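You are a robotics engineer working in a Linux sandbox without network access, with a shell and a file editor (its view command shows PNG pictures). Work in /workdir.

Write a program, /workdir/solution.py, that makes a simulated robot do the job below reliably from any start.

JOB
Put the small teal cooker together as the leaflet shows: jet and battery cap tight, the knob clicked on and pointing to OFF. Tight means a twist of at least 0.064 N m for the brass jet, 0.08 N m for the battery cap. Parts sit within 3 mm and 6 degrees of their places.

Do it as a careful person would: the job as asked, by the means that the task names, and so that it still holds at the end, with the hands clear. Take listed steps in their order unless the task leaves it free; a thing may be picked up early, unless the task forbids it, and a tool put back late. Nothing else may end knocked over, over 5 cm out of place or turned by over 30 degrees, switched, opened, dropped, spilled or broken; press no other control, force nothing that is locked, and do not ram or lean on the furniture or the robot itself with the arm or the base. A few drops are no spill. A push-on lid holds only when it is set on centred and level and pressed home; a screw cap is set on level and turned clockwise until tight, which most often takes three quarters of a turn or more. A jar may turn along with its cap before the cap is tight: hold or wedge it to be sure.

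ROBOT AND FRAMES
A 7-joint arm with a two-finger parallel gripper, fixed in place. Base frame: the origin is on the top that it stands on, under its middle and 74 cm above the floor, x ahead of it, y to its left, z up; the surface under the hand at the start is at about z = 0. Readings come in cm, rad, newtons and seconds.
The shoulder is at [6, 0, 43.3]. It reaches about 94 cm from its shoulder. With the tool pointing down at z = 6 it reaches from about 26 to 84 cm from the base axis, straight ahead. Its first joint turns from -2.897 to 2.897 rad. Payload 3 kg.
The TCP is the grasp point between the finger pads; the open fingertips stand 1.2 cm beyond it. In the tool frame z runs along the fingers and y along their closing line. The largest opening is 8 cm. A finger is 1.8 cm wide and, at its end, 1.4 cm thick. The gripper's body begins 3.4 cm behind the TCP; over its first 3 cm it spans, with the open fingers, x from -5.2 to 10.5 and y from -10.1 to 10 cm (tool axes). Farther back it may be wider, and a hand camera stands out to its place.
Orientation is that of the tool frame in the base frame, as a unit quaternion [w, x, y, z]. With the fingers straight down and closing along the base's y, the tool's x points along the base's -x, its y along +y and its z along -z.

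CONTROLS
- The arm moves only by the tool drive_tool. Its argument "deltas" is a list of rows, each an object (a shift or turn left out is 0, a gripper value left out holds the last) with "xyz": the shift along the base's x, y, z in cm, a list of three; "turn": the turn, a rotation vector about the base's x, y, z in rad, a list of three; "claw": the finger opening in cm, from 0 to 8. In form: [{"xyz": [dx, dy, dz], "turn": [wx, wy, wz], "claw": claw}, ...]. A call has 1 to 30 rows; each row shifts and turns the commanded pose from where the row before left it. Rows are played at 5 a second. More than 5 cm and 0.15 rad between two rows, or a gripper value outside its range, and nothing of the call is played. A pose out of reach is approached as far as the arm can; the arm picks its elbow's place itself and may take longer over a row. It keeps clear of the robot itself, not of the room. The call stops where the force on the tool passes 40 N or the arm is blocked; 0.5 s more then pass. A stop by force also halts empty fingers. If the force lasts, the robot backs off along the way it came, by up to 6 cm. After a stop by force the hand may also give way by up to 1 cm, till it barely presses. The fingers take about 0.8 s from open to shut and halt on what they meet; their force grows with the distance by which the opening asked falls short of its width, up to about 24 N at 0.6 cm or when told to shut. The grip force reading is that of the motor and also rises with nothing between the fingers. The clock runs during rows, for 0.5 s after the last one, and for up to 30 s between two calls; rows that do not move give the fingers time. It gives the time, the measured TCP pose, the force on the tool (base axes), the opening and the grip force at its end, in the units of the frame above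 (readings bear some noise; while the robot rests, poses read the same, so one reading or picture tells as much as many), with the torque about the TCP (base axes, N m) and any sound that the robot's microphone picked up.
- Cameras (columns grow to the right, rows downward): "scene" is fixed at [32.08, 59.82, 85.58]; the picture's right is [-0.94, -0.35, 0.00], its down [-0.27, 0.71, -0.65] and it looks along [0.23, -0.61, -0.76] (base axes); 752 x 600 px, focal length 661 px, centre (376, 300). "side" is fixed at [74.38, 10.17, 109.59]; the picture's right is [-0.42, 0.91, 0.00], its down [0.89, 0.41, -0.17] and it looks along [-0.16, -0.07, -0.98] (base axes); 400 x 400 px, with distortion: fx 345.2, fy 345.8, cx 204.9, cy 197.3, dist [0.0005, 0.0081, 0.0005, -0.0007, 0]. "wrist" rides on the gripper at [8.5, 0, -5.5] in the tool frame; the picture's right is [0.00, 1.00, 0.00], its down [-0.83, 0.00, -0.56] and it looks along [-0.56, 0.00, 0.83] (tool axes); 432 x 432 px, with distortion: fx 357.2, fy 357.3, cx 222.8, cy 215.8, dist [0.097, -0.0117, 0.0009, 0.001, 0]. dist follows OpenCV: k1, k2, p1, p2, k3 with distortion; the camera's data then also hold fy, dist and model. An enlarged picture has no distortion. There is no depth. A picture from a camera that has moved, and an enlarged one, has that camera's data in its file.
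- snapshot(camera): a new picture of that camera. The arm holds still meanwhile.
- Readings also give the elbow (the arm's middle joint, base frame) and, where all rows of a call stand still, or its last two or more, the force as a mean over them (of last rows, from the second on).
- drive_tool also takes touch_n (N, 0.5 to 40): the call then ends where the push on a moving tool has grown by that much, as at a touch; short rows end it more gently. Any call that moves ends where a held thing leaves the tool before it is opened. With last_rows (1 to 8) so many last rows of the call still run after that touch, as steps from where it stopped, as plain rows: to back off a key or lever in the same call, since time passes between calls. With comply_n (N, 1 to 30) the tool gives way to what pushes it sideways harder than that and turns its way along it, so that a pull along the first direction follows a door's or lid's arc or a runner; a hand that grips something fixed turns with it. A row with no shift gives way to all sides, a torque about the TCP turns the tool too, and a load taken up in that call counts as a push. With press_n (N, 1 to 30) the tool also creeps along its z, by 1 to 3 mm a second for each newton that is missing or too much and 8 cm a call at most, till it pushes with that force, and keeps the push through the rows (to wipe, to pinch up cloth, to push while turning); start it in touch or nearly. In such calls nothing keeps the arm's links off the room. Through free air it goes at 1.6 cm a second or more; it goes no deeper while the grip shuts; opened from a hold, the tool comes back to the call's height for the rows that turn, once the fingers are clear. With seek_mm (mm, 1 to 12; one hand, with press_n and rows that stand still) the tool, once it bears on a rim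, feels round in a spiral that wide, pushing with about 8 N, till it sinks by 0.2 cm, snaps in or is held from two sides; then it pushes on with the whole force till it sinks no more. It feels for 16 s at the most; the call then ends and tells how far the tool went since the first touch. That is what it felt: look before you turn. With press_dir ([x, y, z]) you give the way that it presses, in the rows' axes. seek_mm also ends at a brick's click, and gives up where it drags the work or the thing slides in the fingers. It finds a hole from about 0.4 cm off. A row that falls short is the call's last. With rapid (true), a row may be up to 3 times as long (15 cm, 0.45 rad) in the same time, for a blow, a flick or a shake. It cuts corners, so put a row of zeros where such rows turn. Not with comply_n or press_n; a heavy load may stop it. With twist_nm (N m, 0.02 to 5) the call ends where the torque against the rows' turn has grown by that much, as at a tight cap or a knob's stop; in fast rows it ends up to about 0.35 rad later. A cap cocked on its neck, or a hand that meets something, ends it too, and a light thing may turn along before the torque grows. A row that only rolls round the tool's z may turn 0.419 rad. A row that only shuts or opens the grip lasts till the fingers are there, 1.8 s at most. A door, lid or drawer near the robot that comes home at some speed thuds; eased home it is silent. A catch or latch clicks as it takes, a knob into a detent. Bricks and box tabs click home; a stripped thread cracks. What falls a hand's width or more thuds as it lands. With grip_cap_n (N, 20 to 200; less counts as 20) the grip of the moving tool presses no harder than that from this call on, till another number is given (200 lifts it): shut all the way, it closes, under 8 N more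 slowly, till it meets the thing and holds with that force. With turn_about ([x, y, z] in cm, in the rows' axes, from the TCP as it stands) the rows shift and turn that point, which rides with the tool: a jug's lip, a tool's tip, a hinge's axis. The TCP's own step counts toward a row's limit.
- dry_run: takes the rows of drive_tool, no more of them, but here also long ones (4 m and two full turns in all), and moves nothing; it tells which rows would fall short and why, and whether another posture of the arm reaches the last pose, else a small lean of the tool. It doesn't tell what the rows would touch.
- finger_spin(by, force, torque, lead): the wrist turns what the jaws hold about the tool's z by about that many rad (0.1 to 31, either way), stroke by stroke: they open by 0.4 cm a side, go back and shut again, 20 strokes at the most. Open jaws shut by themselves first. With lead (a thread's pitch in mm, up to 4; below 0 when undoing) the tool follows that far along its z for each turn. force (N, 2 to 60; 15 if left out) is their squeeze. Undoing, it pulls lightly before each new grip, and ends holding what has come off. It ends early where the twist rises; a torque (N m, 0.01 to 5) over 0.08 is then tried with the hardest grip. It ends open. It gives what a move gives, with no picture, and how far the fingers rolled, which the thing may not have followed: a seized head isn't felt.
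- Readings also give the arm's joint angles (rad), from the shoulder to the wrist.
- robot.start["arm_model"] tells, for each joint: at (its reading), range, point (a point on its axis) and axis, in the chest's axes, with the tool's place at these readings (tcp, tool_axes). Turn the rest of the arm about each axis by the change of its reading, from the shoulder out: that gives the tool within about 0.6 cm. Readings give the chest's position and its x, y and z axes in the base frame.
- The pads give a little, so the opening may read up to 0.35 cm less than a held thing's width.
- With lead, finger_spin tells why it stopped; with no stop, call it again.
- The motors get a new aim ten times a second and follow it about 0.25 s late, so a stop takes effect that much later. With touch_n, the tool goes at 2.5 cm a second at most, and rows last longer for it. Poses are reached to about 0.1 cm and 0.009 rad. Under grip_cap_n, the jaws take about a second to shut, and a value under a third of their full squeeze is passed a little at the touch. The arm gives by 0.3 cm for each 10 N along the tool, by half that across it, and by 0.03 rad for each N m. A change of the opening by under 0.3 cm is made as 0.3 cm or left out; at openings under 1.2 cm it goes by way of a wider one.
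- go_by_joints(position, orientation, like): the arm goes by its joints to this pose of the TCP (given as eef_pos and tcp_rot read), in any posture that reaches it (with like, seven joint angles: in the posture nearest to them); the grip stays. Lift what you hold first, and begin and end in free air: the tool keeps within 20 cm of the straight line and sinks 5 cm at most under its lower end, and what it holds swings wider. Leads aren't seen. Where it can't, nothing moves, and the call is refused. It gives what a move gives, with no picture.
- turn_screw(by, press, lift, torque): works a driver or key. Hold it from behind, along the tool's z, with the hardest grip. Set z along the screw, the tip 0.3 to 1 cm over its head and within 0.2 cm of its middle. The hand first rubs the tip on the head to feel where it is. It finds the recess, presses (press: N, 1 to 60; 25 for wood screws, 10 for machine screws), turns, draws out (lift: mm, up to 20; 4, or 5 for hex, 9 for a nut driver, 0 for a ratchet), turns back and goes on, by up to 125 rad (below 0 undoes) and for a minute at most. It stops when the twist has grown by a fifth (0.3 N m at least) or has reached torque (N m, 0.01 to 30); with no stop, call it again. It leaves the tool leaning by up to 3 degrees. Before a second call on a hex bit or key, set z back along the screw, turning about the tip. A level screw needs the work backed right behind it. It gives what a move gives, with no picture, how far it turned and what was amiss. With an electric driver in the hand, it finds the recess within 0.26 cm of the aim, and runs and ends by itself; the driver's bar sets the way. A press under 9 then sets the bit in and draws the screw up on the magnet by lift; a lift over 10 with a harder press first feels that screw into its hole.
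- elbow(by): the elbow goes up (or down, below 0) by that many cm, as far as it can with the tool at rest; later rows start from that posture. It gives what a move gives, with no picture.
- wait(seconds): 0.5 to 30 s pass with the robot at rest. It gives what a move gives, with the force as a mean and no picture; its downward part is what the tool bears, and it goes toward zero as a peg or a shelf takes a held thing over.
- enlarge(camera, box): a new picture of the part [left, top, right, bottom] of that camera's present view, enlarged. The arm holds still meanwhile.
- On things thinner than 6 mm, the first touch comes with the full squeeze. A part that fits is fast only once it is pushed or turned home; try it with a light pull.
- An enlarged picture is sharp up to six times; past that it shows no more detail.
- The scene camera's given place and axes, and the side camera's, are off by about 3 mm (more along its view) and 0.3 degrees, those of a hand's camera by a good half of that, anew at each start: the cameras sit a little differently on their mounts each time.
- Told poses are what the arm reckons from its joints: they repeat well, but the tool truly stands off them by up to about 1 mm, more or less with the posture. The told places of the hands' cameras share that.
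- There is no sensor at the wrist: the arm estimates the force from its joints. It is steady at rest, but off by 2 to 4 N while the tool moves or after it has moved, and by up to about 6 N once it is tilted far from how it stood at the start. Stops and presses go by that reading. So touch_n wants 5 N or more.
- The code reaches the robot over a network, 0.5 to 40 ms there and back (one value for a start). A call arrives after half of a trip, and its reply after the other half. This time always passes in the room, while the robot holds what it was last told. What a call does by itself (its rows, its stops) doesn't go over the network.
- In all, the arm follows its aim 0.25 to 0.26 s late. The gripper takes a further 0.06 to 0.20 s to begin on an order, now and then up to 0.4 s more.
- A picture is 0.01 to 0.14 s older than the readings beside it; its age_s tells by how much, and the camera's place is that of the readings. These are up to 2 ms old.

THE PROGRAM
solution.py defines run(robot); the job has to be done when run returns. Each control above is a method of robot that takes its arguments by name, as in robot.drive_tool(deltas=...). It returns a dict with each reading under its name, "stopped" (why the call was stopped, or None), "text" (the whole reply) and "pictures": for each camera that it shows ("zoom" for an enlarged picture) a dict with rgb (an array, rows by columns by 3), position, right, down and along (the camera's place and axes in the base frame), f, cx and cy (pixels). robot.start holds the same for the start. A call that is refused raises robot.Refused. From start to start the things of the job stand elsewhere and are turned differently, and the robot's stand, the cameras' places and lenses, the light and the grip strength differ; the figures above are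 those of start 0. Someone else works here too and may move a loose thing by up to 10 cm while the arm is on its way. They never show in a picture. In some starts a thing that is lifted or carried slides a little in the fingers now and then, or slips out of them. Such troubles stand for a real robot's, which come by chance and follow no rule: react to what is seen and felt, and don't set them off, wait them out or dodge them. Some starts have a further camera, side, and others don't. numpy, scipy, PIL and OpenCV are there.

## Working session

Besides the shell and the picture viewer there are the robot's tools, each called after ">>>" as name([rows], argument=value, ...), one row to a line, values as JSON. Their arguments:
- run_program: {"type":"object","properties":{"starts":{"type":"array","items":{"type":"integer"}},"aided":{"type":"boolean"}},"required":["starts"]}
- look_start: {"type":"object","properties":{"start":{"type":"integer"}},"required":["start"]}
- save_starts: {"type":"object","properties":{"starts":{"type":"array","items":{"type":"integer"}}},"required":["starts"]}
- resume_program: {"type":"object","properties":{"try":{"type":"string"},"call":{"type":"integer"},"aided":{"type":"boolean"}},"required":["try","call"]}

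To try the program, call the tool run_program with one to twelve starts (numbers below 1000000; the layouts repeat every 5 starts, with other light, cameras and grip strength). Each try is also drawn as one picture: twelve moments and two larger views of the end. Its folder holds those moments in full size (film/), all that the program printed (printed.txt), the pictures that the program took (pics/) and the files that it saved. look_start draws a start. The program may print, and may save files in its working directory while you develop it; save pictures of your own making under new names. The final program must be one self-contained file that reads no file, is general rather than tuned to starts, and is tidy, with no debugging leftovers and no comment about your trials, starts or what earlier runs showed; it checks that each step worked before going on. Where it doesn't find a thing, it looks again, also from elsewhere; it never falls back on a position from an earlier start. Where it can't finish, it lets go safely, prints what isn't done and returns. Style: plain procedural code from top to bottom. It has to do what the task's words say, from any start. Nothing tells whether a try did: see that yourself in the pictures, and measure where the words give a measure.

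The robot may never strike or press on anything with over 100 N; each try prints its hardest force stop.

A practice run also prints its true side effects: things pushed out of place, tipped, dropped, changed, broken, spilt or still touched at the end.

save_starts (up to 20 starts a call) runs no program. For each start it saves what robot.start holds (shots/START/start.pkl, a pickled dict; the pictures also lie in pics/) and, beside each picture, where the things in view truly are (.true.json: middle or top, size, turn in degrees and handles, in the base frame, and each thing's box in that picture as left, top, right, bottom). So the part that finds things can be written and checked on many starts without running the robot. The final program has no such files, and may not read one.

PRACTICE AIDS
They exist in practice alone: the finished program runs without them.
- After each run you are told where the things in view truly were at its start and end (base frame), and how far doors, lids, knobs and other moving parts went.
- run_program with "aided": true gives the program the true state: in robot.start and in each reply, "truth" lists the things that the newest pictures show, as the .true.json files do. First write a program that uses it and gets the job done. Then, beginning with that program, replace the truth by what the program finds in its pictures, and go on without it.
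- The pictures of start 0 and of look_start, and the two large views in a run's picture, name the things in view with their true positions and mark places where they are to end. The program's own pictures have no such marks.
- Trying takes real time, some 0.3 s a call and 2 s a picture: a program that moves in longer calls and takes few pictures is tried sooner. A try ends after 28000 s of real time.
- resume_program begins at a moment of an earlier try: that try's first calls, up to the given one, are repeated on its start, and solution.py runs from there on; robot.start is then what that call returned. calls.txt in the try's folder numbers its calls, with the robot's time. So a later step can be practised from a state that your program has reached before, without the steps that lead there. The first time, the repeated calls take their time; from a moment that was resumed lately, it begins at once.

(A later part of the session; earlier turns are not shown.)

```bash
cd /workdir && cat src/d_vision.py src/e_look.py
```

```text
# ---------------------------------------------------------------------------------------------- fitting shapes

def project(view, points):
    local = (points - place_of(view.pose)) @ view.pose[:3, :3]
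    return local[..., :2] / np.maximum(local[..., 2:], 0.1) * view.f + view.centre


def sample(image, pixels):
    flat = pixels.reshape(-1, 2).astype(np.float32) - 0.5
    rows = np.resize(flat, (len(flat) // 1000 + 1, 1000, 2))
    values = cv2.remap(image, rows, None, cv2.INTER_LINEAR).reshape(len(rows) * 1000, -1)
    return values[:len(flat)].reshape(*pixels.shape[:-1], values.shape[1])


def edge_field(view, blur):
    """The picture's colour gradients as a structure tensor, scaled so that an edge reads alike at any blur."""
    if blur not in view.fields:
        image = cv2.GaussianBlur(np.sqrt(view.rgb.astype(np.float32) + 4), (0, 0), blur) * blur / 8
        gx, gy = cv2.Sobel(image, cv2.CV_32F, 1, 0), cv2.Sobel(image, cv2.CV_32F, 0, 1)
        view.fields[blur] = np.dstack([(gx * gx).sum(2), (gx * gy).sum(2), (gy * gy).sum(2)])
    return view.fields[blur]


def drawn_edges(view, poses, points, tangents):
    """Where edge points fall in the picture, and the edges' normals there."""
    pixels = project(view, moved(poses, points))
    along = project(view, moved(poses, points + 0.01 * tangents)) - pixels
    along /= np.linalg.norm(along, axis=-1, keepdims=True) + 1e-9
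    return pixels, np.stack([along[..., 1], -along[..., 0]], -1)


def contrasts(field, pixels, normals):
    """The picture's contrast across and along expected edges."""
    xx, xy, yy = np.moveaxis(sample(field, pixels), -1, 0)
    nx, ny = normals[..., 0], normals[..., 1]
    across = np.maximum(xx * nx * nx + 2 * xy * nx * ny + yy * ny * ny, 0)
    return np.sqrt(across), np.sqrt(np.maximum(xx + yy - across, 0))


def support(view, poses, points, tangents, blur):
    """For each pose, how well the picture bears out these edge points: about 0 for nothing, up to 1."""
    scores = []
    for batch in np.array_split(poses, len(poses) * len(points) // 200000 + 1):
        across, along = contrasts(edge_field(view, blur), *drawn_edges(view, batch, points, tangents))
        scores.append(((across - along) / (across + along + 0.25)).sum(-1) / max(len(points), 1))
    return np.concatenate(scores)


def inside(shape, pose, points):
    local = moved(np.linalg.inv(pose), points)
    column, row = (np.hypot(local[..., 0], local[..., 1]) * 50 + 0.5).astype(int), (local[..., 2] * 50 + 0.5).astype(int)
    rows, columns = shape.section.shape
    hit = (local[..., 2] > 0) & (shape.section[np.clip(row, 0, rows - 1), np.minimum(column, columns - 1)] > 0)
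    for low, high in shape.boxes:
        hit |= ((local > low) & (local < high)).all(-1)
    return hit


def in_sight(view, shape, pose, others=()):
    """Which of a shape's edge points the camera can see past the shape itself, the robot and other things."""
    points = moved(pose, shape.points)
    rays = place_of(view.pose) - points
    lengths = np.linalg.norm(rays, axis=1)[:, None]
    spots = points[:, None] + np.minimum(np.geomspace(0.08, 30, 60) / lengths, 1)[..., None] * rays[:, None]
    hidden = inside(shape, pose, spots)
    for other_shape, other_pose in others:
        hidden |= inside(other_shape, other_pose, spots)
    for box_pose, low, high in view.screens:
        hidden |= box_distance(box_pose, low, high, spots) < 0
    pixels = project(view, points)
    return ~hidden.any(1) & ((pixels > 3) & (pixels < np.array(view.rgb.shape[1::-1]) - 3)).all(1)


def polish(view, shape, guess, reach, others):
    """Draw a pose onto the nearest edges in the picture; reach tells how far it may stray."""
    pose = guess
    nudge = np.array([0.01, 0.01, 0.01, 0.1, 0.1, 0.1])
    for blur, width in ((2, 6), (1.2, 3), (1.2, 2)):
        seen = in_sight(view, shape, pose, others)
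        if seen.sum() < 12:
            return pose, 0.0
        points, tangents = shape.points[seen], shape.tangents[seen]
        across = np.linspace(-width, width, 25)
        for _ in range(4):
            pixels, normals = drawn_edges(view, pose, points, tangents)
            strength, sideways = contrasts(edge_field(view, blur), pixels[:, None] + across[:, None] * normals[:, None],
                                           normals[:, None])
            is_peak = (strength[:, 1:-1] > strength[:, :-2]) & (strength[:, 1:-1] >= strength[:, 2:])
            merit = is_peak * (np.maximum(strength - sideways, 0) / (strength + 0.25))[:, 1:-1]
            merit *= np.exp(-0.5 * (across[1:-1] / width) ** 2)
            gaps = across[1:-1][merit.argmax(1)]
            weights = merit.max(1) / np.sqrt(1 + (3 * gaps / width) ** 2) / 4
            slopes = ((project(view, moved(pose @ offsets(np.diag(nudge)), points)) - pixels) * normals).sum(-1).T / nudge
            stray = np.linalg.inv(guess) @ pose
            stray = np.r_[place_of(stray), np.degrees(rotation_between(np.eye(4), stray))]
            matrix = np.vstack([slopes * weights[:, None], np.diag(1 / reach)])
            pose = pose @ offsets(np.linalg.lstsq(matrix, np.r_[gaps * weights, -stray / reach], rcond=None)[0])[0]
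    return pose, support(view, pose[None], points, tangents, 1.2)[0]


def best_turn(view, shape, pose, others):
    """The turn about its own axis at which a shape's straight edges fit best."""
    straight = ~shape.is_round
    best = (-np.inf, pose)
    for angle in np.arange(-shape.period / 2, shape.period / 2, 15):
        seen = straight & in_sight(view, shape, pose @ turn(z=angle + 7.5), others)
        poses = pose @ offsets(lattice([0], [0], [0], [0], [0], angle + np.arange(0, 15, 1.5)))
        scores = support(view, poses, shape.points[seen], shape.tangents[seen], 2) * seen.sum() / (seen.sum() + 10)
        best = max(best, (scores.max(), poses[scores.argmax()]), key=lambda pair: pair[0])
    return best[1]


def fit(view, name, guess, reach, others=(), pivot=None):
    """The pose at which a shape fits the picture best, and its score.

    reach gives the search's range along (cm) and about (degrees) the guess's own axes; the search tilts the
    shape about the point pivot, if one is given.
    """
    shape, reach = SHAPES[name], np.maximum(np.array(reach, float), 1e-3)
    any_turn = shape.period > 0 and reach[5] >= shape.period / 2
    seen = in_sight(view, shape, guess, others) & (shape.is_round | (not any_turn))
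    if seen.sum() < 12:
        return guess, 0.0
    pixel = np.linalg.norm(place_of(guess) - place_of(view.pose)) / view.f
    blur = 3 if shape.radius / pixel > 30 else 2
    step = 1.6 * blur * pixel * np.r_[1, 1, 1.3, np.full(3, 75 / max(shape.radius, shape.height))]
    counts = (reach / step + 0.3).astype(int) * [1, 1, 1, reach[3] > 7, reach[4] > 7, not any_turn]
    steps = lattice(*[np.arange(-count, count + 1) * size for count, size in zip(counts, step)])
    hinge = np.eye(4) if pivot is None else shift(*moved(np.linalg.inv(guess), pivot[None])[0])
    poses = guess @ hinge @ offsets(steps) @ np.linalg.inv(hinge)
    few = np.flatnonzero(seen)[::seen.sum() // 120 + 1]
    scores = support(view, poses, shape.points[few], shape.tangents[few], blur)
    peaks = np.flatnonzero(scores == maximum_filter(scores.reshape(2 * counts + 1), 3).ravel())
    results = []
    for index in peaks[np.argsort(-scores[peaks])][:3]:
        pose = best_turn(view, shape, poses[index], others) if any_turn else poses[index]
        results.append(polish(view, shape, pose, reach, others))
    return max(results, key=lambda result: result[1])


# ---------------------------------------------------------------------------------------------- looking

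GOOD_FIT = 0.3
EYE_ANGLE = 34


def camera_pose(picture):
    pose = shift(*picture['position'])
    pose[:3, :3] = np.column_stack([picture['right'], picture['down'], picture['along']])
    return pose


def make_view(job, picture, pose, tool):
    """A picture with its camera, and the boxes of the robot that may hide things in it."""
    half = job.opening / 2
    screens = [job.boxes['plate'], (tool, (-2.4, -10.2, -11), (2.4, 10.2, -3.5))]
    for side in (tool, tool @ turn(z=180)):
        screens += [(side, (-1, half - 0.05, -1.2), (1, half + 1.5, 1.25)), (side, (-1.1, half + 0.5, -3.6), (1.1, half + 2.7, -1))]
    return SimpleNamespace(rgb=picture['rgb'], pose=pose, f=picture['f'], fields={}, screens=screens,
                           centre=np.array([picture['cx'], picture['cy']]))


def look(job, point=None, radius=0.0, camera='wrist'):
    """A new picture, enlarged round a point where one is given."""
    whole = job.robot.start['pictures'][camera]
    size = np.array(whole['rgb'].shape[1::-1])
    middle, half = size / 2, size / 2
    if point is not None:
        pose = job.tool @ job.eye if camera == 'wrist' else camera_pose(whole)
        depth = max((point - place_of(pose)) @ pose[:3, 2], 1)
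        half = size / size.min() * np.clip(radius / depth * whole['f'], size.min() / 12, size.min() / 2)
        middle = np.clip(project(make_view(job, whole, pose, job.tool), point), half, size - half)
    box = np.round(np.r_[middle - half, middle + half]).astype(int).tolist()
    picture = job.robot.enlarge(camera=camera, box=box)['pictures']['zoom']
    return make_view(job, picture, camera_pose(picture) @ (job.mount if camera == 'wrist' else np.eye(4)), job.tool)


def neighbours(job, name, pose):
    return [(SHAPES[other], place) for other, place in job.things.items()
            if other != name and apart(pose, place) < SHAPES[name].radius + SHAPES[other].radius + 8]


def middle_of(name, pose):
    return moved(pose, np.array([[0, 0, SHAPES[name].height / 2]]))[0]


def extent(name):
    return np.hypot(SHAPES[name].radius, SHAPES[name].height / 2)


def measure(job, name, guess, reach, pivot=None):
    """The pose of a thing near a guess, from a new picture of the hand's camera, or None where it isn't seen."""
    view = look(job, middle_of(name, guess), 1.1 * extent(name) + max(reach[:3]))
    pose, score = fit(view, name, guess, reach, neighbours(job, name, guess), pivot)
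    return pose if score > GOOD_FIT else None


def inward(job, point):
    """The heading from a point towards the arm's first joint."""
    return np.degrees(np.arctan2(*(job.arm.points[0] - point)[1::-1]))


def move_to_view(job, point, distance, yaw=0, lean=EYE_ANGLE):
    """Put the hand's camera at a distance from a point, with the tool as near to this yaw and lean as will do."""
    options = lattice(np.arange(-180, 180, 20), [0, 17, EYE_ANGLE, 48], [1, 1.2])
    tools = np.array([shift(*point) @ tool_axes(inward(job, point) + yaw + swing, slant)
                      @ shift(*-place_of(job.eye) - scale * distance * job.eye[:3, 2]) for swing, slant, scale in options])
    costs = strain(job.arm, tools) + np.abs(options - [0, lean, 1]) @ [0.01, 0.02, 4]
    costs[clearance(job, tools, job.opening) < 2] = np.inf
    travel_to_best(job, tools[:, None], costs)


def ground_points(view, pixels, z):
    rays = np.column_stack([(pixels - view.centre) / view.f, np.ones(len(pixels))]) @ view.pose[:3, :3].T
    return place_of(view.pose) + rays * ((z - view.pose[2, 3]) / np.minimum(rays[:, 2:], -0.05))


def cooker_guesses(job, view):
    """Poses at which the deck's outline best covers a teal patch of the picture."""
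    cells = lattice(np.arange(-90.0, 100), np.arange(-95.0, 95), [DECK])
    colours = sample(cv2.GaussianBlur(view.rgb, (0, 0), 1.5), project(view, cells)).astype(np.float32)
    red, green, blue = colours.T
    teal = np.clip(((green + blue) / 2 - red) / (green + 12) * 4 - 0.2, 0, 1) * (green > 0.85 * blue)
    around = lattice(np.arange(-27.0, 28), np.arange(-27.0, 28), [0.5])
    best = []
    for yaw in range(0, 180, 5):
        gaps = box_distance(turn(z=yaw), (-12.5, -14.5, -99), (12.5, 14.5, 99), around)
        deck, border = gaps < 0, (gaps > 1) & (gaps < 7)
        kernel = (deck / deck.sum() - 0.8 * border / border.sum()).reshape(55, 55)
        scores = cv2.filter2D(teal.reshape(190, 190), -1, kernel).ravel()
        scores *= np.abs(np.linalg.norm(cells[:, :2] - job.arm.points[0][:2], axis=1) - 52) < 28
        best.append((scores.max(), *cells[scores.argmax(), :2], yaw))
    score, x, y, yaw = max(best)
    return [shift(x, y) @ turn(z=yaw + flip) @ shift(y=3) for flip in (0, 180)] if score > 0.15 else []


def spot_cooker(job):
    """The cooker's rough pose from the first camera that shows it, or None."""
    for camera in ('scene', 'side', 'wrist'):
        guesses = cooker_guesses(job, look(job, camera=camera)) if camera in job.robot.start['pictures'] else []
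        if guesses:
            view = look(job, moved(guesses[0], np.array([[0, -3, DECK]]))[0], 23, camera)
            pose, score = max((fit(view, 'cooker', guess, [2.5, 2.5, 0.3, 0.2, 0.2, 8]) for guess in guesses),
                              key=lambda result: result[1])
            if score > GOOD_FIT:
                return level(pose)
    return None


def put_cooker(job, pose):
    """Note the cooker's pose, which its features and the parts fitted to it share."""
    change = pose @ np.linalg.inv(job.things.get('cooker', pose))
    job.things.update({name: change @ job.things[name] for name in job.done})
    job.things.update({name: pose @ place for name, place in FEATURES.items()}, cooker=pose)
    job.boxes['cooker'] = (pose, (-12.5, -17.5, 0), (12.5, 11.5, DECK))
    job.boxes.setdefault('leaflet', (pose @ shift(y=13) @ turn(x=-36), (-26, 0, 0), (26, 14, 33)))


def topmost(job, site, feature):
    return ([feature] + [name for name in job.done if PARTS[name].site == site and name != 'pot rest'])[-1]


def find_cooker(job):
    """Find the cooker from afar, then take its pose from above by the things on its three sites."""
    for swing in (0, 35, -70, 105, -140):
        if swing:
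            goal = shift(*job.arm.points[0]) @ turn(z=swing) @ shift(*-job.arm.points[0]) @ job.tool
            goal[2, 3] = 36
            travel_to_best(job, [[goal]], strain(job.arm, [goal]))
        pose = spot_cooker(job)
        if pose is None:
            continue
        put_cooker(job, shift(z=-pose[2, 3]) @ pose)
        move_to_view(job, moved(pose, np.array([[0, -7, DECK]]))[0], 30)
        sites = {BURNER: 'boss', VALVE: 'stem', IGNITER: 'battery tube'}
        names = [topmost(job, site, feature) for site, feature in sites.items()]
        seen = [measure(job, name, job.things[name], [1.8, 1.8, 0.1, 0.1, 0.1, 0]) for name in names]
        if all(place is not None for place in seen):
            ours, theirs = np.array(list(sites)) @ [1, 1j], np.array([place[:2, 3] for place in seen]) @ [1, 1j]
            yaw = np.angle(np.vdot(ours - ours.mean(), theirs - theirs.mean()))
            origins = theirs - ours * np.exp(1j * yaw)
            if np.abs(origins - origins.mean()).max() < 0.3:
                put_cooker(job, shift(origins.mean().real, origins.mean().imag) @ turn(z=np.degrees(yaw)))
                return
    raise Setback('the cooker was not found')


def calibrate_camera(job):
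    """Find how far the hand's camera sits off its told place, from views of the burner's boss from four sides."""
    axes, places = [], []
    for yaw, lean in ((0, 30), (-90, 0), (50, 0), (140, 0)):
        move_to_view(job, place_of(job.things['boss']), 16, yaw, lean)
        pose = measure(job, 'boss', job.things['boss'], [0.7, 0.7, 0.4, 0.1, 0.1, 0])
        if pose is None:
            raise Setback('the boss was not seen')
        axes.append((job.tool @ job.eye)[:3, :3])
        places.append(place_of(pose))
    matrix = np.vstack([np.hstack([np.eye(3), -axis]) for axis in axes] + [[0, 0, 0.5, 0, 0, 0]])
    values = np.r_[np.ravel(places), 0.5 * FEATURES['boss'][2, 3]]
    answer = np.linalg.lstsq(matrix, values, rcond=None)[0]
    if np.abs(matrix @ answer - values).max() > 0.2:
        raise Setback('the views of the boss disagree')
    job.mount = job.mount @ shift(*answer[3:])
    put_cooker(job, shift(*answer[:2]) @ turn(z=heading(job.things['cooker'])))


def likely_places(job, view, name):
    """The poses in a wide picture at which a part's round edges find the most support, best first."""
    shape = SHAPES[name]
    axis = np.arange(4, view.rgb.shape[0] - 3, 2.5)
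    points = ground_points(view, lattice(axis, axis), 1.0)
    on_deck = ground_points(view, lattice(axis, axis), DECK)
    over_cooker = box_distance(*job.boxes['cooker'], on_deck) < 0.01
    points[over_cooker] = on_deck[over_cooker]
    poses = offsets(np.hstack([points, 0 * points]))
    middle = shift(*ground_points(view, view.centre[None], 1.0)[0])
    few = np.flatnonzero(in_sight(view, shape, middle) & (shape.is_round | (shape.period == 60)))
    few = few[::len(few) // 60 + 1]
    scores = support(view, poses, shape.points[few], shape.tangents[few], 1.6)
    for other, place in job.things.items():
        if other in PARTS or other in FEATURES:
            scores[np.linalg.norm(points[:, :2] - place[:2, 3], axis=1) < 1.5] = 0
    peaks = np.flatnonzero(scores == maximum_filter(scores.reshape(len(axis), -1), 9).ravel())
    return [poses[index] for index in peaks[np.argsort(-scores[peaks])][:4] if scores[index] > 0.12]


def grounded(pose):
    """A measured pose set level, and onto the table, a board, the well's floor or the deck where it is near one."""
    gap = min((z - pose[2, 3] for z in (0.0, 1.0, 4.0, DECK)), key=abs)
    return shift(z=gap * (abs(gap) < 0.45)) @ level(pose)


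def search(job, names, point, distance, yaw=0):
    """Look at the ground round a point and note those of the named parts that are seen there."""
    move_to_view(job, point, distance, yaw)
    view = look(job)
    rough = [(*fit(view, name, guess, [0.3, 0.3, 0.1, 0.1, 0.1, 180 * bool(SHAPES[name].period)]), name)
             for name in names for guess in likely_places(job, view, name)]
    for guess, score, name in sorted(rough, key=lambda result: -result[1]):
        is_free = all(apart(guess, place) > 1.5 for other, place in job.things.items() if other != 'cooker')
        if name not in job.things and score > 0.25 and is_free:
            pose = measure(job, name, level(guess), [0.7, 0.7, 1.2, 0.1, 0.1, 180 * bool(SHAPES[name].period)])
            if pose is not None:
                job.things[name] = grounded(pose)


def find_parts(job, wanted):
    """Search until the wanted parts are found: where they were last seen, beside the cooker, then farther round."""
    cooker = job.things['cooker']
    views = [(job.last_seen[name], distance, yaw) for name in wanted if name in job.last_seen
             for distance, yaw in ((30, 0), (40, 70))]
    places = [(28, -3), (-28, -3), (30, 7), (-28, -12), (0, -4), (40, -6), (-40, -3), (18, -14), (-18, 6), (0, -22)]
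    views += [(cooker @ shift(x, y), 36, yaw) for yaw in (0, 70) for x, y in places]
    for pose, distance, yaw in views:
        if all(name in job.things for name in wanted):
            return
        try:
            search(job, [name for name in PARTS if name not in job.things], np.r_[pose[:2, 3], 1.0], distance, yaw)
        except Setback as setback:
            print(f'One view is left out: {setback}.')
```

```bash
cd /workdir && cat src/f_steps.py my/dev.py my/vt.py my/lg.sh my/build.sh
```

```text
# ---------------------------------------------------------------------------------------------- handling

def spins(name):
    """Turns about its own axis that leave a part looking the same."""
    return np.array([turn(z=angle) for angle in np.arange(0, 360, SHAPES[name].period or 15)])


def grip_on(name, lean):
    """The tool's pose in a part's frame while it holds the part."""
    corner = 1.2 * np.cos(np.radians(lean)) + 0.9 * np.sin(np.radians(lean))
    return shift(PARTS[name].offset, 0, PARTS[name].tips + corner) @ tool_axes(0, lean)


def seat_of(job, name):
    """The pose at which a part comes to rest on the cooker, with its x towards the back, where OFF is."""
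    return job.things['cooker'] @ shift(*PARTS[name].site, PARTS[name].seat) @ turn(z=90)


def hover_over(job, name, leans):
    """Go to a pose just short of the best grip on a part. Returns that grip, as the tool's pose in the part's frame."""
    flips = [turn(), turn(z=180)] if name == 'knob' else [turn()]
    options = [(spin, flip @ grip_on(name, lean), lean) for spin in spins(name) for flip in flips for lean in leans]
    tools = np.array([job.things[name] @ spin @ grip for spin, grip, _ in options])
    lifted = shift(z=1.5) @ tools
    choices = np.stack([lifted @ shift(z=-5.5), tools, lifted], 1)
    ignore = [name]
    if job.things[name][2, 3] > 3:
        ignore += ['cooker', *(other for other, pose in job.things.items() if apart(pose, job.things[name]) < 1)]
    gaps = np.min([clearance(job, choices[:, k], job.opening, ignore) for k in range(3)], 0)
    costs = strain(job.arm, tools) + strain(job.arm, choices[:, 0]) + 2 * np.maximum(0, 1.5 - gaps)
    costs += [0.03 * lean for _, _, lean in options]
    if name == 'knob':
        costs += strain(job.arm, [seat_of(job, name) @ grip for _, grip, _ in options])
    spin, grip, _ = options[travel_to_best(job, choices, np.where(gaps > 0, costs, np.inf))]
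    job.things[name] = job.things[name] @ spin
    return grip


def reach_for(job, name, leans):
    """Bring the open jaws round a part, and make sure that it lies between them."""
    set_jaws(job, PARTS[name].width + 2)
    grip = hover_over(job, name, leans)
    twist = 10 * bool(SHAPES[name].period)
    pose = measure(job, name, job.things[name], [0.8, 0.8, 0.1, 0.1, 0.1, twist])
    if pose is not None:
        job.things[name] = level(pose)
        goal = job.things[name] @ grip
        go_straight(job, goal @ shift(z=-3.5))
        if not feel_towards(job, goal, 0.4):
            settle(job, goal)
        pose = measure(job, name, job.things[name], [0.5, 0.5, 0.05, 0.1, 0.1, twist / 5])
        if pose is not None and np.linalg.norm(place_of(pose @ grip - job.tool)) < 0.25:
            job.things[name] = level(pose)
            return
        go_straight(job, job.tool @ shift(z=-6))
    lose(job, name)
    raise Setback(f'the {name} is not where it was seen')


def pick_up(job, name):
    reach_for(job, name, PARTS[name].leans)
    set_jaws(job, 0)
    if abs(job.opening - PARTS[name].width) > 0.25:
        set_jaws(job, PARTS[name].width + 2)
        go_straight(job, job.tool @ shift(z=-6))
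        lose(job, name)
        raise Setback(f'the jaws did not close on the {name} as they should')
    job.held, job.taken_at = name, job.tool
    job.grip = np.linalg.inv(job.tool) @ job.things[name]
    job.grip[1, 3] = 0
    go_straight(job, shift(z=1.5) @ job.tool)
    go_straight(job, job.tool @ shift(z=-5.5))


def measure_grip(job):
    """See how the held part sits in the fingers now."""
    name = job.held
    for reach in ([0.3, 0.03, 0.3, 0.5, 4, 0.5], [0.9, 0.03, 1.2, 0.5, 24, 0.5]):
        pose = measure(job, name, job.things[name], reach, place_of(job.tool))
        if pose is not None:
            job.things[name], job.grip = pose, np.linalg.inv(job.tool) @ pose
            return
    raise Setback(f'the {name} is not seen clearly in the fingers')


def peeking_offset(job, guide, above):
    """The shift of the held part, from a pose above its place, that shows the camera most of the guide."""
    best = (-np.inf, None)
    for back, up in lattice([-3, -1.5, 0, 1.5, 3, 4.5, 6], [0, 2, 4]):
        pose = above @ shift(-back, 0, up)
        tool = pose @ np.linalg.inv(job.grip)
        view = make_view(job, job.robot.start['pictures']['wrist'], tool @ job.eye, tool)
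        others = [(SHAPES[job.held], pose)] + [(SHAPES[name], job.things[name]) for name in job.done if name != guide]
        share = in_sight(view, SHAPES[guide], job.things[guide], others).mean()
        best = max(best, (share - 0.012 * (abs(back) + up), shift(-back, 0, up)), key=lambda pair: pair[0])
    return best[1]


def carry_to_cooker(job, name):
    """Bring the held part over its place. Returns its seat as measured there, and the lift that clears the site."""
    part = PARTS[name]
    seats = seat_of(job, name) @ spins(name)
    top = max(pose[2, 3] + SHAPES[other].height for other, pose in job.things.items()
              if other not in (name, 'cooker', 'boss') and apart(pose, seats[0]) < 1) if job.done else part.entry
    lift = shift(z=max(top, DECK) + 0.9 - part.seat)
    held_from = np.linalg.inv(job.grip)
    peek = peeking_offset(job, part.guide, lift @ seats[0])
    choices = np.stack([lift @ seats @ peek @ held_from, lift @ seats @ held_from,
                        shift(z=max(0, part.entry - 2.5 - part.seat)) @ seats @ held_from], 1)
    ignore = ['cooker', *(other for other, pose in job.things.items() if apart(pose, seats[0]) < 1)]
    gaps = np.minimum(clearance(job, choices[:, 0], job.opening), clearance(job, choices[:, 2], job.opening + 1.2, ignore))
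    costs = strain(job.arm, choices[:, 0]) + strain(job.arm, choices[:, 2]) + 2 * np.maximum(0, 1.5 - gaps)
    seat = seats[travel_to_best(job, choices, np.where(gaps > 0, costs, np.inf))]
    guide = measure(job, part.guide, job.things[part.guide], [0.5, 0.5, 0.05, 0.1, 0.1, 0])
    if guide is None:
        job.cooker_in_doubt = True
        raise Setback(f'the {part.guide} is not where it was seen')
    return shift(*(guide - seat)[:2, 3]) @ seat, lift


def set_down(job, name):
    """Lower the held part onto its place until it bears, let it go and see how it lies."""
    part = PARTS[name]
    seat, lift = carry_to_cooker(job, name)
    measure_grip(job)
    go_straight(job, lift @ seat @ np.linalg.inv(job.grip))
    around = [shift(size * np.cos(a), size * np.sin(a)) for size in (0.09, 0.17) for a in np.arange(6) * np.pi / 3]
    for nudge in [shift(), shift(), *around]:
        measure_grip(job)
        goal = nudge @ seat @ np.linalg.inv(job.grip)
        mouth = shift(z=part.entry + 0.4 - part.seat) @ goal
        go_straight(job, shift(z=max(0, job.tool[2, 3] - mouth[2, 3])) @ mouth)
        if not feel_towards(job, mouth, 0.25):
            settle(job, mouth)
            feel_towards(job, shift(z=-0.5) @ goal, 0.13)
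        measure_grip(job)
        if job.things[name][2, 3] < part.entry - 0.17:
            break
        go_straight(job, shift(z=0.6) @ job.tool)
    else:
        job.cooker_in_doubt = True
        raise Setback(f'the {name} does not go into its place')
    job.held = None
    set_jaws(job, part.width + 1.2)
    inspect(job, name, seat)


def inspect(job, name, expected):
    """Draw the open hand back and measure how a part lies."""
    go_straight(job, shift(z=1.5) @ job.tool)
    go_straight(job, shift(z=max(0, expected[2, 3] + 8 - job.tool[2, 3])) @ job.tool)
    period = SHAPES[name].period
    pose = measure(job, name, expected, [0.5, 0.5, 0.7, 5, 5, 30 if period == 60 else 6 * bool(period)])
    if pose is None:
        lose(job, name)
        raise Setback(f'the {name} is not seen in its place')
    job.things[name] = pose


def lies_in_place(job, name, highest):
    """Whether a part was last seen centred, level and rightly turned on its site, no higher than given."""
    if name not in job.things or job.held == name:
        return False
    pose, period = np.linalg.inv(seat_of(job, name)) @ job.things[name], SHAPES[name].period
    twist = (heading(pose) + period / 2) % period - period / 2 if period >= 90 else 0
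    return (apart(pose, np.eye(4)) < 0.27 and tilt(pose) < 4.5 and abs(twist) < 4.5
            and PARTS[name].end - 0.25 < job.things[name][2, 3] < highest)


def screw_home(job, name):
    """Turn a part that sits on its thread clockwise until the twist has risen to its torque."""
    part = PARTS[name]
    reach_for(job, name, leans=(0,))
    for _ in range(5):
        reply = take_in(job, job.robot.finger_spin(by=20, force=15, torque=part.torque, lead=part.pitch))
        if reply['stopped']:
            break
    set_jaws(job, part.width + 1.6)
    inspect(job, name, shift(z=part.end - job.things[name][2, 3]) @ job.things[name])
    if 'torque asked for' not in str(reply['stopped']):
        raise Setback(f'the {name} did not come tight')


def click_home(job, name):
    """Press on the knob with the shut fingertips, a little harder each time, until it snaps onto its stem."""
    knob = job.things[name]
    set_jaws(job, 0)
    tools = np.array([level(knob) @ shift(z=SHAPES[name].height + 1.2) @ tool_axes(yaw) for yaw in (0, 180)])
    choices = np.stack([shift(z=2) @ tools, tools], 1)
    goal = tools[travel_to_best(job, choices, strain(job.arm, tools))]
    settle(job, shift(z=0.7) @ goal)
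    feel_towards(job, shift(z=-0.6) @ goal, 0.13)
    depth, snapped = 0.0, False
    while not snapped and job.push < 32 and depth < 2:
        depth += 0.15
        snapped = 'snap' in take_in(job, job.robot.drive_tool(deltas=[{'xyz': [0, 0, -0.15]}]))['text']
    take_in(job, job.robot.drive_tool(deltas=[{'xyz': [0, 0, (depth + 0.5) / 3]}] * 3))
    set_jaws(job, 5)
    inspect(job, name, knob)
    if not snapped:
        raise Setback(f'the {name} did not click')


def fit_part(job, name):
    """One step of the leaflet, taken up at whatever stage it has reached."""
    part = PARTS[name]
    if job.cooker_in_doubt:
        find_cooker(job)
        job.cooker_in_doubt = False
    if name not in job.things:
        find_parts(job, [name])
        if name not in job.things:
            raise Setback(f'the {name} was not found')
    if not lies_in_place(job, name, part.seat + 0.2):
        if job.held is None:
            pick_up(job, name)
        set_down(job, name)
        if not lies_in_place(job, name, part.seat + 0.2):
            raise Setback(f'the {name} does not lie as it should')
    if part.pitch:
        screw_home(job, name)
    if name == 'knob':
        click_home(job, name)
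    if not lies_in_place(job, name, part.end + 0.2):
        raise Setback(f'the {name} is not home')
    job.done.append(name)


def get_clear(job):
    """Draw the hand back along its fingers, and up."""
    try:
        go_straight(job, job.tool @ shift(z=-3))
        go_straight(job, shift(z=3) @ job.tool)
    except Setback as setback:
        print(f'While drawing back: {setback}.')


def persist(job, step, *arguments, tries=7):
    """Try a step until it works. Returns whether it did."""
    for _ in range(tries):
        try:
            step(job, *arguments)
            return True
        except (Setback, job.robot.Refused) as setback:
            print(f'Setback: {setback}.')
            get_clear(job)
    return False


def put_back(job):
    """Set a part that is still held down where it was taken."""
    if job.held:
        goal = job.taken_at
        travel_to_best(job, [[shift(z=1.5) @ goal @ shift(z=-5.5)]], [0])
        go_straight(job, shift(z=1.5) @ goal)
        feel_towards(job, goal, 0.13)
        width, job.held = PARTS[job.held].width, None
        set_jaws(job, width + 1.2)
        get_clear(job)


def begin(robot):
    """The state of the job at its start."""
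    model, chest = robot.start['arm_model'], np.array(robot.start['chest position'])
    tool = shift(*(chest + model['tcp']))
    tool[:3, :3] = Rotation.from_matrix(np.transpose(model['tool_axes'])).as_matrix()
    low, high = np.transpose(model['range'])
    arm = SimpleNamespace(at=np.array(model['at']), low=low, high=high, points=chest + model['point'], tool=tool,
                          axes=model['axis'] / np.linalg.norm(model['axis'], axis=1, keepdims=True))
    plate = (shift(*arm.points[0] - [0, 0, 33.3]), (-30, -12.5, -3), (8.7, 21.5, 0))
    job = SimpleNamespace(robot=robot, arm=arm, boxes={'plate': plate}, things={}, last_seen={}, done=[], held=None,
                          grip=None, taken_at=None, mount=np.eye(4), cooker_in_doubt=False)
    take_in(job, robot.start)
    job.eye = np.linalg.inv(job.tool) @ camera_pose(robot.start['pictures']['wrist'])
    return job


def run(robot):
    job = begin(robot)
    if persist(job, find_cooker, tries=2) and persist(job, calibrate_camera, tries=3):
        find_parts(job, list(PARTS))
        for name in PARTS:
            if not persist(job, fit_part, name):
                break
            print(f'The {name} is in place.')
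    persist(job, put_back, tries=2)
    get_clear(job)
    missing = [name for name in PARTS if name not in job.done]
    print(f'Not done: {", ".join(missing)}.' if missing else 'The cooker is put together.')


# ---- dev only
import pickle as _pk, time as _time, builtins as _b, traceback as _tb
_LOG=open('log.txt','a'); _N=[0]; _T=[0.0]; _C=[0]; _TRUTH={}; _JOB=[None]
FULL={'jet':'brass jet','mixing tube':'mixing tube','air collar':'copper air collar','spill dish':'spill dish','burner cup':'burner cup','flame ring':'brass flame ring','burner disc':'black burner disc','battery':'spark battery','battery cap':'battery cap','dial ring':'chrome dial ring','knob':'pointer knob','pot rest':'black pot rest'}
def _log(*a): _b.print('%d %.0f'%(_C[0],_T[0]),*a,file=_LOG,flush=True)
def print(*a): _log('PRINT',*a); _b.print(*a)
def _f(v,n=2): return '['+' '.join('%.*f'%(n,x) for x in v)+']'
class _Proxy:
    def __init__(s,r): s._r=r; s.start=r.start; s.Refused=r.Refused
    def __getattr__(s,k):
        f=getattr(s._r,k)
        def g(**kw):
            r=f(**kw); _C[0]+=1; _T[0]=r.get('time_s',_T[0])
            for t in r.get('truth',[]): _TRUTH[t['name']]=(_C[0],t)
            if 'eef_pos' in r:
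                ex=' '.join(l for l in r['text'].split('\n') if l.startswith(('heard','out of','fingers rolled','strokes')))
                _log('.',k,len(kw.get('deltas',[])),'touch' if 'touch_n' in kw else '',_f(r['eef_pos']),'F',_f(r['contact_force'],1),'op',r['opening'],'J',_f(r['joint angles']),ex,('STOP '+r['stopped'][:70]) if r['stopped'] else '')
            elif k=='dry_run' and 'would fall short' in r: _log('DRY',r['text'][:150])
            return r
        return g
_fit,_measure,_begin,_look=fit,measure,begin,look
def look(job,*a,**k):
    v=_look(job,*a,**k); _N[0]+=1; v.n=_N[0]; v.call=_C[0]
    _pk.dump(dict(png=cv2.imencode('.png',v.rgb)[1],pose=v.pose,f=v.f,centre=v.centre,screens=v.screens,things=dict(job.things),boxes=dict(job.boxes),held=job.held,tool=job.tool,args=(a,k)),open('v%03d.pkl'%v.n,'wb'))
    return v
def fit(view,name,guess,reach,others=(),pivot=None):
    t=_time.process_time(); pose,s=_fit(view,name,guess,reach,others,pivot); d=np.linalg.inv(guess)@pose
    who=_tb.extract_stack()[-3].name if _tb.extract_stack()[-2].name=='measure' else '-'+_tb.extract_stack()[-2].name
    tr=_TRUTH.get(FULL.get(name)); e=''
    if tr and tr[0]==view.call: e='TRUE err '+_f(place_of(pose)-np.r_[tr[1]['centre'][:2],tr[1]['foot_top_z'][0]])+' tilt %s yaw %s'%(tr[1]['tilt'],tr[1]['yaw'])
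    _log('FIT' if who[0]!='-' else 'fit','v%d'%view.n,who,'|'+name+'|','s %.2f'%s,_f(place_of(pose)),'yaw %.1f tilt %.1f'%(heading(pose),tilt(pose)),'d',_f(place_of(d)),'t %.1f'%(_time.process_time()-t),e)
    _pk.dump((view.n,who,name,guess,reach,pivot,pose,s),open('fits.pkl','ab'))
    return pose,s
def _wrap(n):
    f=globals()[n]
    def g(job,*a,**k):
        _log('>',n,*[x for x in a if isinstance(x,str)])
        if n=='fit_part': _pk.dump({k:v for k,v in vars(job).items() if k!='robot'},open('job_%d.pkl'%_C[0],'wb'))
        r=f(job,*a,**k)
        if n=='hover_over': _log('GRIP',a[0],'yaw %.0f lean %.0f'%(heading(job.tool),180-tilt(job.tool)))
        if n=='calibrate_camera': _log('MOUNT',_f(place_of(job.mount),3),_f(place_of(job.things['cooker'])),'%.2f'%heading(job.things['cooker']))
        return r
    globals()[n]=g
for _n in 'find_cooker calibrate_camera search fit_part hover_over pick_up set_down screw_home click_home put_back'.split(): _wrap(_n)
_run=run
def run(robot):
    t=_time.time()
    try: _run(_Proxy(robot))
    except Exception: _log('CRASH',_tb.format_exc()); raise
    _log('END real %.0f cpu %.0f'%(_time.time()-t,_time.process_time()))
import sys; sys.path.insert(0,'/workdir/my')
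from lib import load,truth,save,grid
import pickle,glob,json,time
for f in sorted(glob.glob('/workdir/src/[a-z]_*.py')): exec(open(f).read())
np.set_printoptions(precision=2,suppress=True,linewidth=160)
def mkview(p,corr=np.eye(4)):
    pose=np.eye(4); pose[:3,:3]=np.column_stack([p['right'],p['down'],p['along']]); pose[:3,3]=p['position']
    return SimpleNamespace(rgb=p['rgb'],pose=pose@corr,f=p['f'],centre=np.array([p['cx'],p['cy']]),fields={},screens=[])
def draw(view,name,pose,others=(),scale=1,txt=''):
    im=cv2.resize(view.rgb,None,fx=scale,fy=scale,interpolation=cv2.INTER_CUBIC); im=(255*(im/255.)**0.7).astype(np.uint8)
    s=SHAPES[name]; seen=in_sight(view,s,pose,others)
    for u in project(view,moved(pose,s.points[seen]))*scale: cv2.circle(im,(int(u[0]*16-8),int(u[1]*16-8)),14,(255,0,255),-1,cv2.LINE_AA,4)
    cv2.putText(im,txt,(3,14),0,0.5,(255,255,0),1); return im
FULL={'jet':'brass jet','mixing tube':'mixing tube','air collar':'copper air collar','spill dish':'spill dish','burner cup':'burner cup','flame ring':'brass flame ring','burner disc':'black burner disc','battery':'spark battery','battery cap':'battery cap','dial ring':'chrome dial ring','knob':'pointer knob','pot rest':'black pot rest'}
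# usage: lg.sh [run number] [egrep pattern]
d=$(ls -d /workdir/runs/${1:-}* | tail -1); echo $d; grep -E "${2:-FIT|PRINT|MOUNT|GRIP|STOP|DRY|CRASH|END|heard|Error|File}" $d/log.txt | cut -c1-${C:-190}
cd /workdir; cat src/[a-z]_*.py > my/final.py
if [ "$1" = final ]; then cp my/final.py solution.py; else cat my/final.py my/dev.py $1 > solution.py; fi
python3 -m pyflakes my/final.py 2>/dev/null; python3 -c "import ast;ast.parse(open('solution.py').read())"; wc -l my/final.py
```

```bash
cd /workdir && cat my/lib.py && grep -E "> search|fit v10 " runs/019_start0/log.txt | cut -c1-150 | head -60; grep -E "fit v[0-9]+ -" runs/019_start0/log.txt | awk '{print $4}' | uniq -c
```

```text
import json,pickle,glob,numpy as np,cv2
def load(png):
    p=json.load(open(png[:-4]+'.json'))
    for k in('position','right','down','along'): p[k]=np.array(p[k],float)
    p['rgb']=cv2.imread(png)[:,:,::-1].copy()
    return p
def proj(p,P):
    d=np.asarray(P,float)-p['position']
    z=d@p['along']; x=d@p['right']/z; y=d@p['down']/z
    if 'dist' in p:
        k1,k2,p1,p2,k3=p['dist']; r2=x*x+y*y; s=1+k1*r2+k2*r2*r2+k3*r2**3
        x,y=x*s+2*p1*x*y+p2*(r2+2*x*x), y*s+p1*(r2+2*y*y)+2*p2*x*y
    return np.stack([x*p['f']+p['cx'],y*p.get('fy',p['f'])+p['cy']],-1)
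def ortho(p,z,x0,x1,y0,y1,res):
    xs=np.arange(x0,x1,res); ys=np.arange(y1,y0,-res)
    X,Y=np.meshgrid(xs,ys); P=np.stack([X,Y,np.full_like(X,z)],-1)
    uv=proj(p,P).astype(np.float32)
    return cv2.remap(p['rgb'],uv[...,0],uv[...,1],cv2.INTER_LINEAR)
def truth(i):
    T={}
    for f in glob.glob(f'shots/{i}/pics/*.true.json'):
        for t in json.load(open(f))['things']: T[t['name']]=t
    return T
def save(name,rgb): cv2.imwrite(name,np.ascontiguousarray(rgb[:,:,::-1]))
def grid(ims,n):
    ims=list(ims)
    h=max(i.shape[0] for i in ims); w=max(i.shape[1] for i in ims)
    ims=[np.pad(i,((0,h-i.shape[0]),(0,w-i.shape[1]),(0,0))) for i in ims]
    while len(ims)%n: ims.append(ims[0]*0)
    return np.vstack([np.hstack(ims[k:k+n]) for k in range(0,len(ims),n)])
20 22 > search
24 28 fit v10 -search |jet| s 0.32 [33.02 27.13 1.00] yaw 6.9 tilt 0.0 d [-0.02 0.00 0.00] t 0.1 TRUE err [-37.98 40.83 0.00] tilt 0 yaw 135.0
24 28 fit v10 -search |jet| s 0.29 [33.96 17.03 1.00] yaw 17.2 tilt 0.0 d [0.02 0.00 0.00] t 0.0 TRUE err [-37.04 30.73 0.00] tilt 0 yaw 135.0
24 28 fit v10 -search |jet| s 0.28 [15.75 11.09 1.00] yaw -11.6 tilt 0.0 d [-0.05 0.01 0.00] t 0.0 TRUE err [-55.25 24.79 0.00] tilt 0 yaw 135.0
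24 28 fit v10 -search |jet| s 0.24 [40.20 11.26 1.00] yaw 42.7 tilt 0.0 d [-0.11 0.02 -0.00] t 0.0 TRUE err [-30.80 24.96 -0.00] tilt 0 yaw 135.0
24 28 fit v10 -search |mixing tube| s 0.41 [33.45 16.68 1.00] yaw 7.1 tilt 0.0 d [-0.06 -0.14 -0.00] t 0.1 TRUE err [-6.45 5.08 -0.00] tilt 0 yaw 138.
24 28 fit v10 -search |mixing tube| s 0.51 [39.85 11.74 1.00] yaw -0.1 tilt 0.0 d [0.08 -0.04 -0.00] t 0.1 TRUE err [-0.05 0.14 -0.00] tilt 0 yaw 138.
24 28 fit v10 -search |mixing tube| s 0.30 [26.56 22.13 1.00] yaw 20.1 tilt 0.0 d [-0.04 0.06 0.00] t 0.1 TRUE err [-13.34 10.53 0.00] tilt 0 yaw 138.
24 28 fit v10 -search |mixing tube| s 0.30 [27.93 5.38 1.00] yaw -6.9 tilt 0.0 d [-0.40 -0.52 0.00] t 0.1 TRUE err [-11.97 -6.22 0.00] tilt 0 yaw 138.
24 28 fit v10 -search |air collar| s 0.53 [42.07 20.08 1.00] yaw 0.0 tilt 0.0 d [-0.15 0.07 -0.00] t 0.0 TRUE err [8.37 3.18 -0.00] tilt 0 yaw 138.0
24 28 fit v10 -search |air collar| s 0.54 [33.63 17.05 1.00] yaw 0.0 tilt 0.0 d [0.01 -0.09 -0.00] t 0.0 TRUE err [-0.07 0.15 -0.00] tilt 0 yaw 138.0
24 28 fit v10 -search |air collar| s 0.42 [27.84 5.68 1.00] yaw 0.0 tilt 0.0 d [-0.06 -0.00 0.00] t 0.0 TRUE err [-5.86 -11.22 0.00] tilt 0 yaw 138.0
24 28 fit v10 -search |air collar| s 0.40 [26.23 22.96 1.00] yaw -0.0 tilt 0.0 d [-0.27 0.13 0.00] t 0.0 TRUE err [-7.47 6.06 0.00] tilt 0 yaw 138.0
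24 28 fit v10 -search |spill dish| s 0.55 [27.62 5.49 0.98] yaw -0.0 tilt 0.0 d [0.16 0.01 -0.02] t 0.1 TRUE err [-0.08 0.09 -0.02] tilt 0 yaw 138.0
24 28 fit v10 -search |spill dish| s 0.20 [25.87 22.29 1.00] yaw -0.0 tilt 0.0 d [0.14 0.10 -0.00] t 0.1 TRUE err [-1.83 16.89 -0.00] tilt 0 yaw 138.0
24 28 fit v10 -search |spill dish| s 0.10 [35.36 24.53 1.00] yaw -0.0 tilt 0.0 d [-0.05 0.02 -0.00] t 0.1 TRUE err [7.66 19.13 -0.00] tilt 0 yaw 138.0
24 28 fit v10 -search |spill dish| s 0.18 [30.12 5.12 1.00] yaw 0.0 tilt 0.0 d [0.06 -0.01 -0.00] t 0.1 TRUE err [2.42 -0.28 -0.00] tilt 0 yaw 138.0
24 28 fit v10 -search |burner cup| s 0.70 [26.18 22.32 1.00] yaw 0.0 tilt 0.0 d [0.01 -0.08 -0.00] t 0.1 TRUE err [-0.02 0.02 -0.00] tilt 0 yaw 138.0
24 28 fit v10 -search |burner cup| s 0.47 [27.56 5.61 1.00] yaw 0.0 tilt 0.0 d [-0.12 0.03 0.00] t 0.1 TRUE err [1.36 -16.69 0.00] tilt 0 yaw 138.0
24 28 fit v10 -search |burner cup| s 0.39 [41.92 19.90 1.00] yaw -0.0 tilt 0.0 d [0.03 0.32 -0.00] t 0.1 TRUE err [15.72 -2.40 -0.00] tilt 0 yaw 138.0
24 28 fit v10 -search |burner cup| s 0.36 [34.95 25.58 1.00] yaw -0.0 tilt 0.0 d [0.08 -0.02 0.00] t 0.1 TRUE err [8.75 3.28 0.00] tilt 0 yaw 138.0
24 28 fit v10 -search |flame ring| s 0.68 [42.07 19.92 1.00] yaw -0.0 tilt 0.0 d [0.08 0.02 -0.00] t 0.1 TRUE err [-0.03 0.12 -0.00] tilt 0 yaw 138.0
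24 28 fit v10 -search |flame ring| s 0.53 [26.09 22.56 1.00] yaw 0.0 tilt 0.0 d [0.03 -0.06 -0.00] t 0.1 TRUE err [-16.01 2.76 -0.00] tilt 0 yaw 138.0
24 28 fit v10 -search |flame ring| s 0.37 [27.44 5.98 1.00] yaw 0.0 tilt 0.0 d [-0.35 0.08 -0.00] t 0.1 TRUE err [-14.66 -13.82 -0.00] tilt 0 yaw 138.
24 28 fit v10 -search |flame ring| s 0.42 [33.70 17.19 1.00] yaw -0.0 tilt 0.0 d [0.08 0.05 0.00] t 0.1 TRUE err [-8.40 -2.61 0.00] tilt 0 yaw 138.0
24 28 fit v10 -search |burner disc| s 0.73 [26.13 22.39 1.00] yaw 0.0 tilt 0.0 d [-0.04 -0.01 -0.00] t 0.0 TRUE err [-8.87 -3.51 -0.00] tilt 0 yaw 138
24 28 fit v10 -search |burner disc| s 0.63 [42.21 20.02 1.00] yaw -0.0 tilt 0.0 d [-0.01 0.01 0.00] t 0.0 TRUE err [7.21 -5.88 0.00] tilt 0 yaw 138.0
24 28 fit v10 -search |burner disc| s 0.65 [34.91 25.94 1.01] yaw -0.0 tilt 0.0 d [0.04 -0.20 0.01] t 0.0 TRUE err [-0.09 0.04 0.01] tilt 0 yaw 138.0
24 28 fit v10 -search |burner disc| s 0.54 [27.57 5.79 1.00] yaw 0.0 tilt 0.0 d [-0.01 -0.00 -0.00] t 0.0 TRUE err [-7.43 -20.11 -0.00] tilt 0 yaw 138
24 28 fit v10 -search |battery| s 0.27 [32.71 25.61 1.00] yaw -0.0 tilt 0.0 d [0.00 -0.01 -0.00] t 0.0 TRUE err [17.31 14.61 -0.00] tilt 0 yaw 138.0
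24 28 fit v10 -search |battery| s 0.30 [15.48 11.05 1.00] yaw -0.0 tilt 0.0 d [0.00 -0.14 0.00] t 0.0 TRUE err [0.08 0.05 0.00] tilt 0 yaw 138.0
24 28 fit v10 -search |battery| s 0.22 [26.57 -10.07 1.00] yaw -0.0 tilt 0.0 d [0.08 0.05 -0.00] t 0.0 TRUE err [11.17 -21.07 -0.00] tilt 0 yaw 138.0
24 28 fit v10 -search |battery| s 0.26 [33.51 16.30 1.00] yaw -0.0 tilt 0.0 d [0.00 0.03 0.00] t 0.0 TRUE err [18.11 5.30 0.00] tilt 0 yaw 138.0
24 28 fit v10 -search |battery cap| s 0.63 [40.45 11.79 1.00] yaw -0.0 tilt 0.0 d [0.14 0.02 0.00] t 0.0 TRUE err [20.45 -4.21 0.00] tilt 0 yaw 138.0
24 28 fit v10 -search |battery cap| s 0.70 [19.93 16.09 1.00] yaw -0.0 tilt 0.0 d [0.09 0.04 -0.00] t 0.0 TRUE err [-0.07 0.09 -0.00] tilt 0 yaw 138.0
24 28 fit v10 -search |battery cap| s 0.47 [41.26 19.62 1.00] yaw 0.0 tilt 0.0 d [-0.09 0.03 -0.00] t 0.0 TRUE err [21.26 3.62 -0.00] tilt 0 yaw 138.0
24 28 fit v10 -search |battery cap| s 0.44 [33.20 16.97 1.00] yaw 0.0 tilt 0.0 d [0.01 0.05 0.00] t 0.0 TRUE err [13.20 0.97 0.00] tilt 0 yaw 138.0
24 28 fit v10 -search |dial ring| s 0.61 [26.14 22.38 1.00] yaw 0.0 tilt 0.0 d [-0.03 -0.02 0.00] t 0.0 TRUE err [-56.86 48.08 0.00] tilt 0 yaw 135.0
24 28 fit v10 -search |dial ring| s 0.59 [27.59 5.38 0.99] yaw -0.0 tilt 0.0 d [0.02 0.12 -0.01] t 0.0 TRUE err [-55.41 31.08 -0.01] tilt 0 yaw 135.0
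24 28 fit v10 -search |dial ring| s 0.44 [42.04 19.65 1.00] yaw 0.0 tilt 0.0 d [-0.07 -0.04 -0.00] t 0.0 TRUE err [-40.96 45.35 -0.00] tilt 0 yaw 135.
24 28 fit v10 -search |dial ring| s 0.35 [33.79 16.90 1.00] yaw 0.0 tilt 0.0 d [0.06 -0.02 -0.00] t 0.0 TRUE err [-49.21 42.60 -0.00] tilt 0 yaw 135.0
24 28 fit v10 -search |knob| s 0.35 [42.30 20.07 1.00] yaw -163.4 tilt 0.0 d [0.08 0.05 0.00] t 0.2 TRUE err [-34.60 39.67 0.00] tilt 0 yaw 135.0
24 28 fit v10 -search |knob| s 0.35 [27.88 5.37 1.00] yaw 32.4 tilt 0.0 d [0.53 -0.32 -0.00] t 0.2 TRUE err [-49.02 24.97 -0.00] tilt 0 yaw 135.0
24 28 fit v10 -search |knob| s 0.34 [33.64 16.67 1.00] yaw -160.7 tilt 0.0 d [0.03 0.07 0.00] t 0.2 TRUE err [-43.26 36.27 0.00] tilt 0 yaw 135.0
24 28 fit v10 -search |knob| s 0.30 [26.47 22.10 1.00] yaw 54.5 tilt 0.0 d [0.30 -0.30 0.00] t 0.3 TRUE err [-50.43 41.70 0.00] tilt 0 yaw 135.0
24 28 fit v10 -search |pot rest| s 0.09 [29.39 6.41 1.00] yaw 29.3 tilt 0.0 d [-0.03 -0.03 0.00] t 0.2 TRUE err [-36.21 38.01 0.00] tilt 0 yaw 135.0
24 28 fit v10 -search |pot rest| s 0.14 [26.73 4.80 1.00] yaw -4.5 tilt 0.0 d [0.03 -0.03 -0.00] t 0.2 TRUE err [-38.87 36.40 -0.00] tilt 0 yaw 135.0
24 28 fit v10 -search |pot rest| s 0.08 [27.56 7.42 1.00] yaw -4.2 tilt 0.0 d [-0.03 0.00 -0.00] t 0.2 TRUE err [-38.04 39.02 -0.00] tilt 0 yaw 135.0
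24 28 fit v10 -search |pot rest| s 0.09 [31.42 6.10 1.00] yaw -18.8 tilt 0.0 d [-0.06 0.01 0.00] t 0.2 TRUE err [-34.18 37.70 0.00] tilt 0 yaw 135.0
33 28 > search
40 40 > search
44 49 > search
48 55 > search
51 59 > search
55 64 > search
59 71 > search
64 76 > search
67 82 > search
71 86 > search
75 91 > search
      2 v2
     48 v10
     20 v20
      8 v25
      8 v27
      8 v29
      8 v30
      8 v32
      8 v34
      8 v37
      8 v38
      8 v40
      8 v42
      8 v44
      4 v46
      4 v47
      4 v48
      4 v49
      4 v50
      4 v51
      4 v52
      4 v77
      4 v78
      4 v79
      4 v80
      4 v81
      4 v82
      4 v83
      4 v84
      4 v85
      4 v86
      4 v88
      4 v89
      4 v90
      4 v91
      4 v92
      4 v93
      4 v94
      4 v95
      4 v96
      4 v97
      4 v98
      4 v99
      4 v100
      4 v101
      4 v102
      4 v103
      4 v104
      4 v105
      4 v106
      4 v107
      4 v108
      4 v109
      4 v110
      4 v111
      4 v112
      4 v113
      4 v124
      4 v125
      4 v128
      4 v131
      4 v134
```

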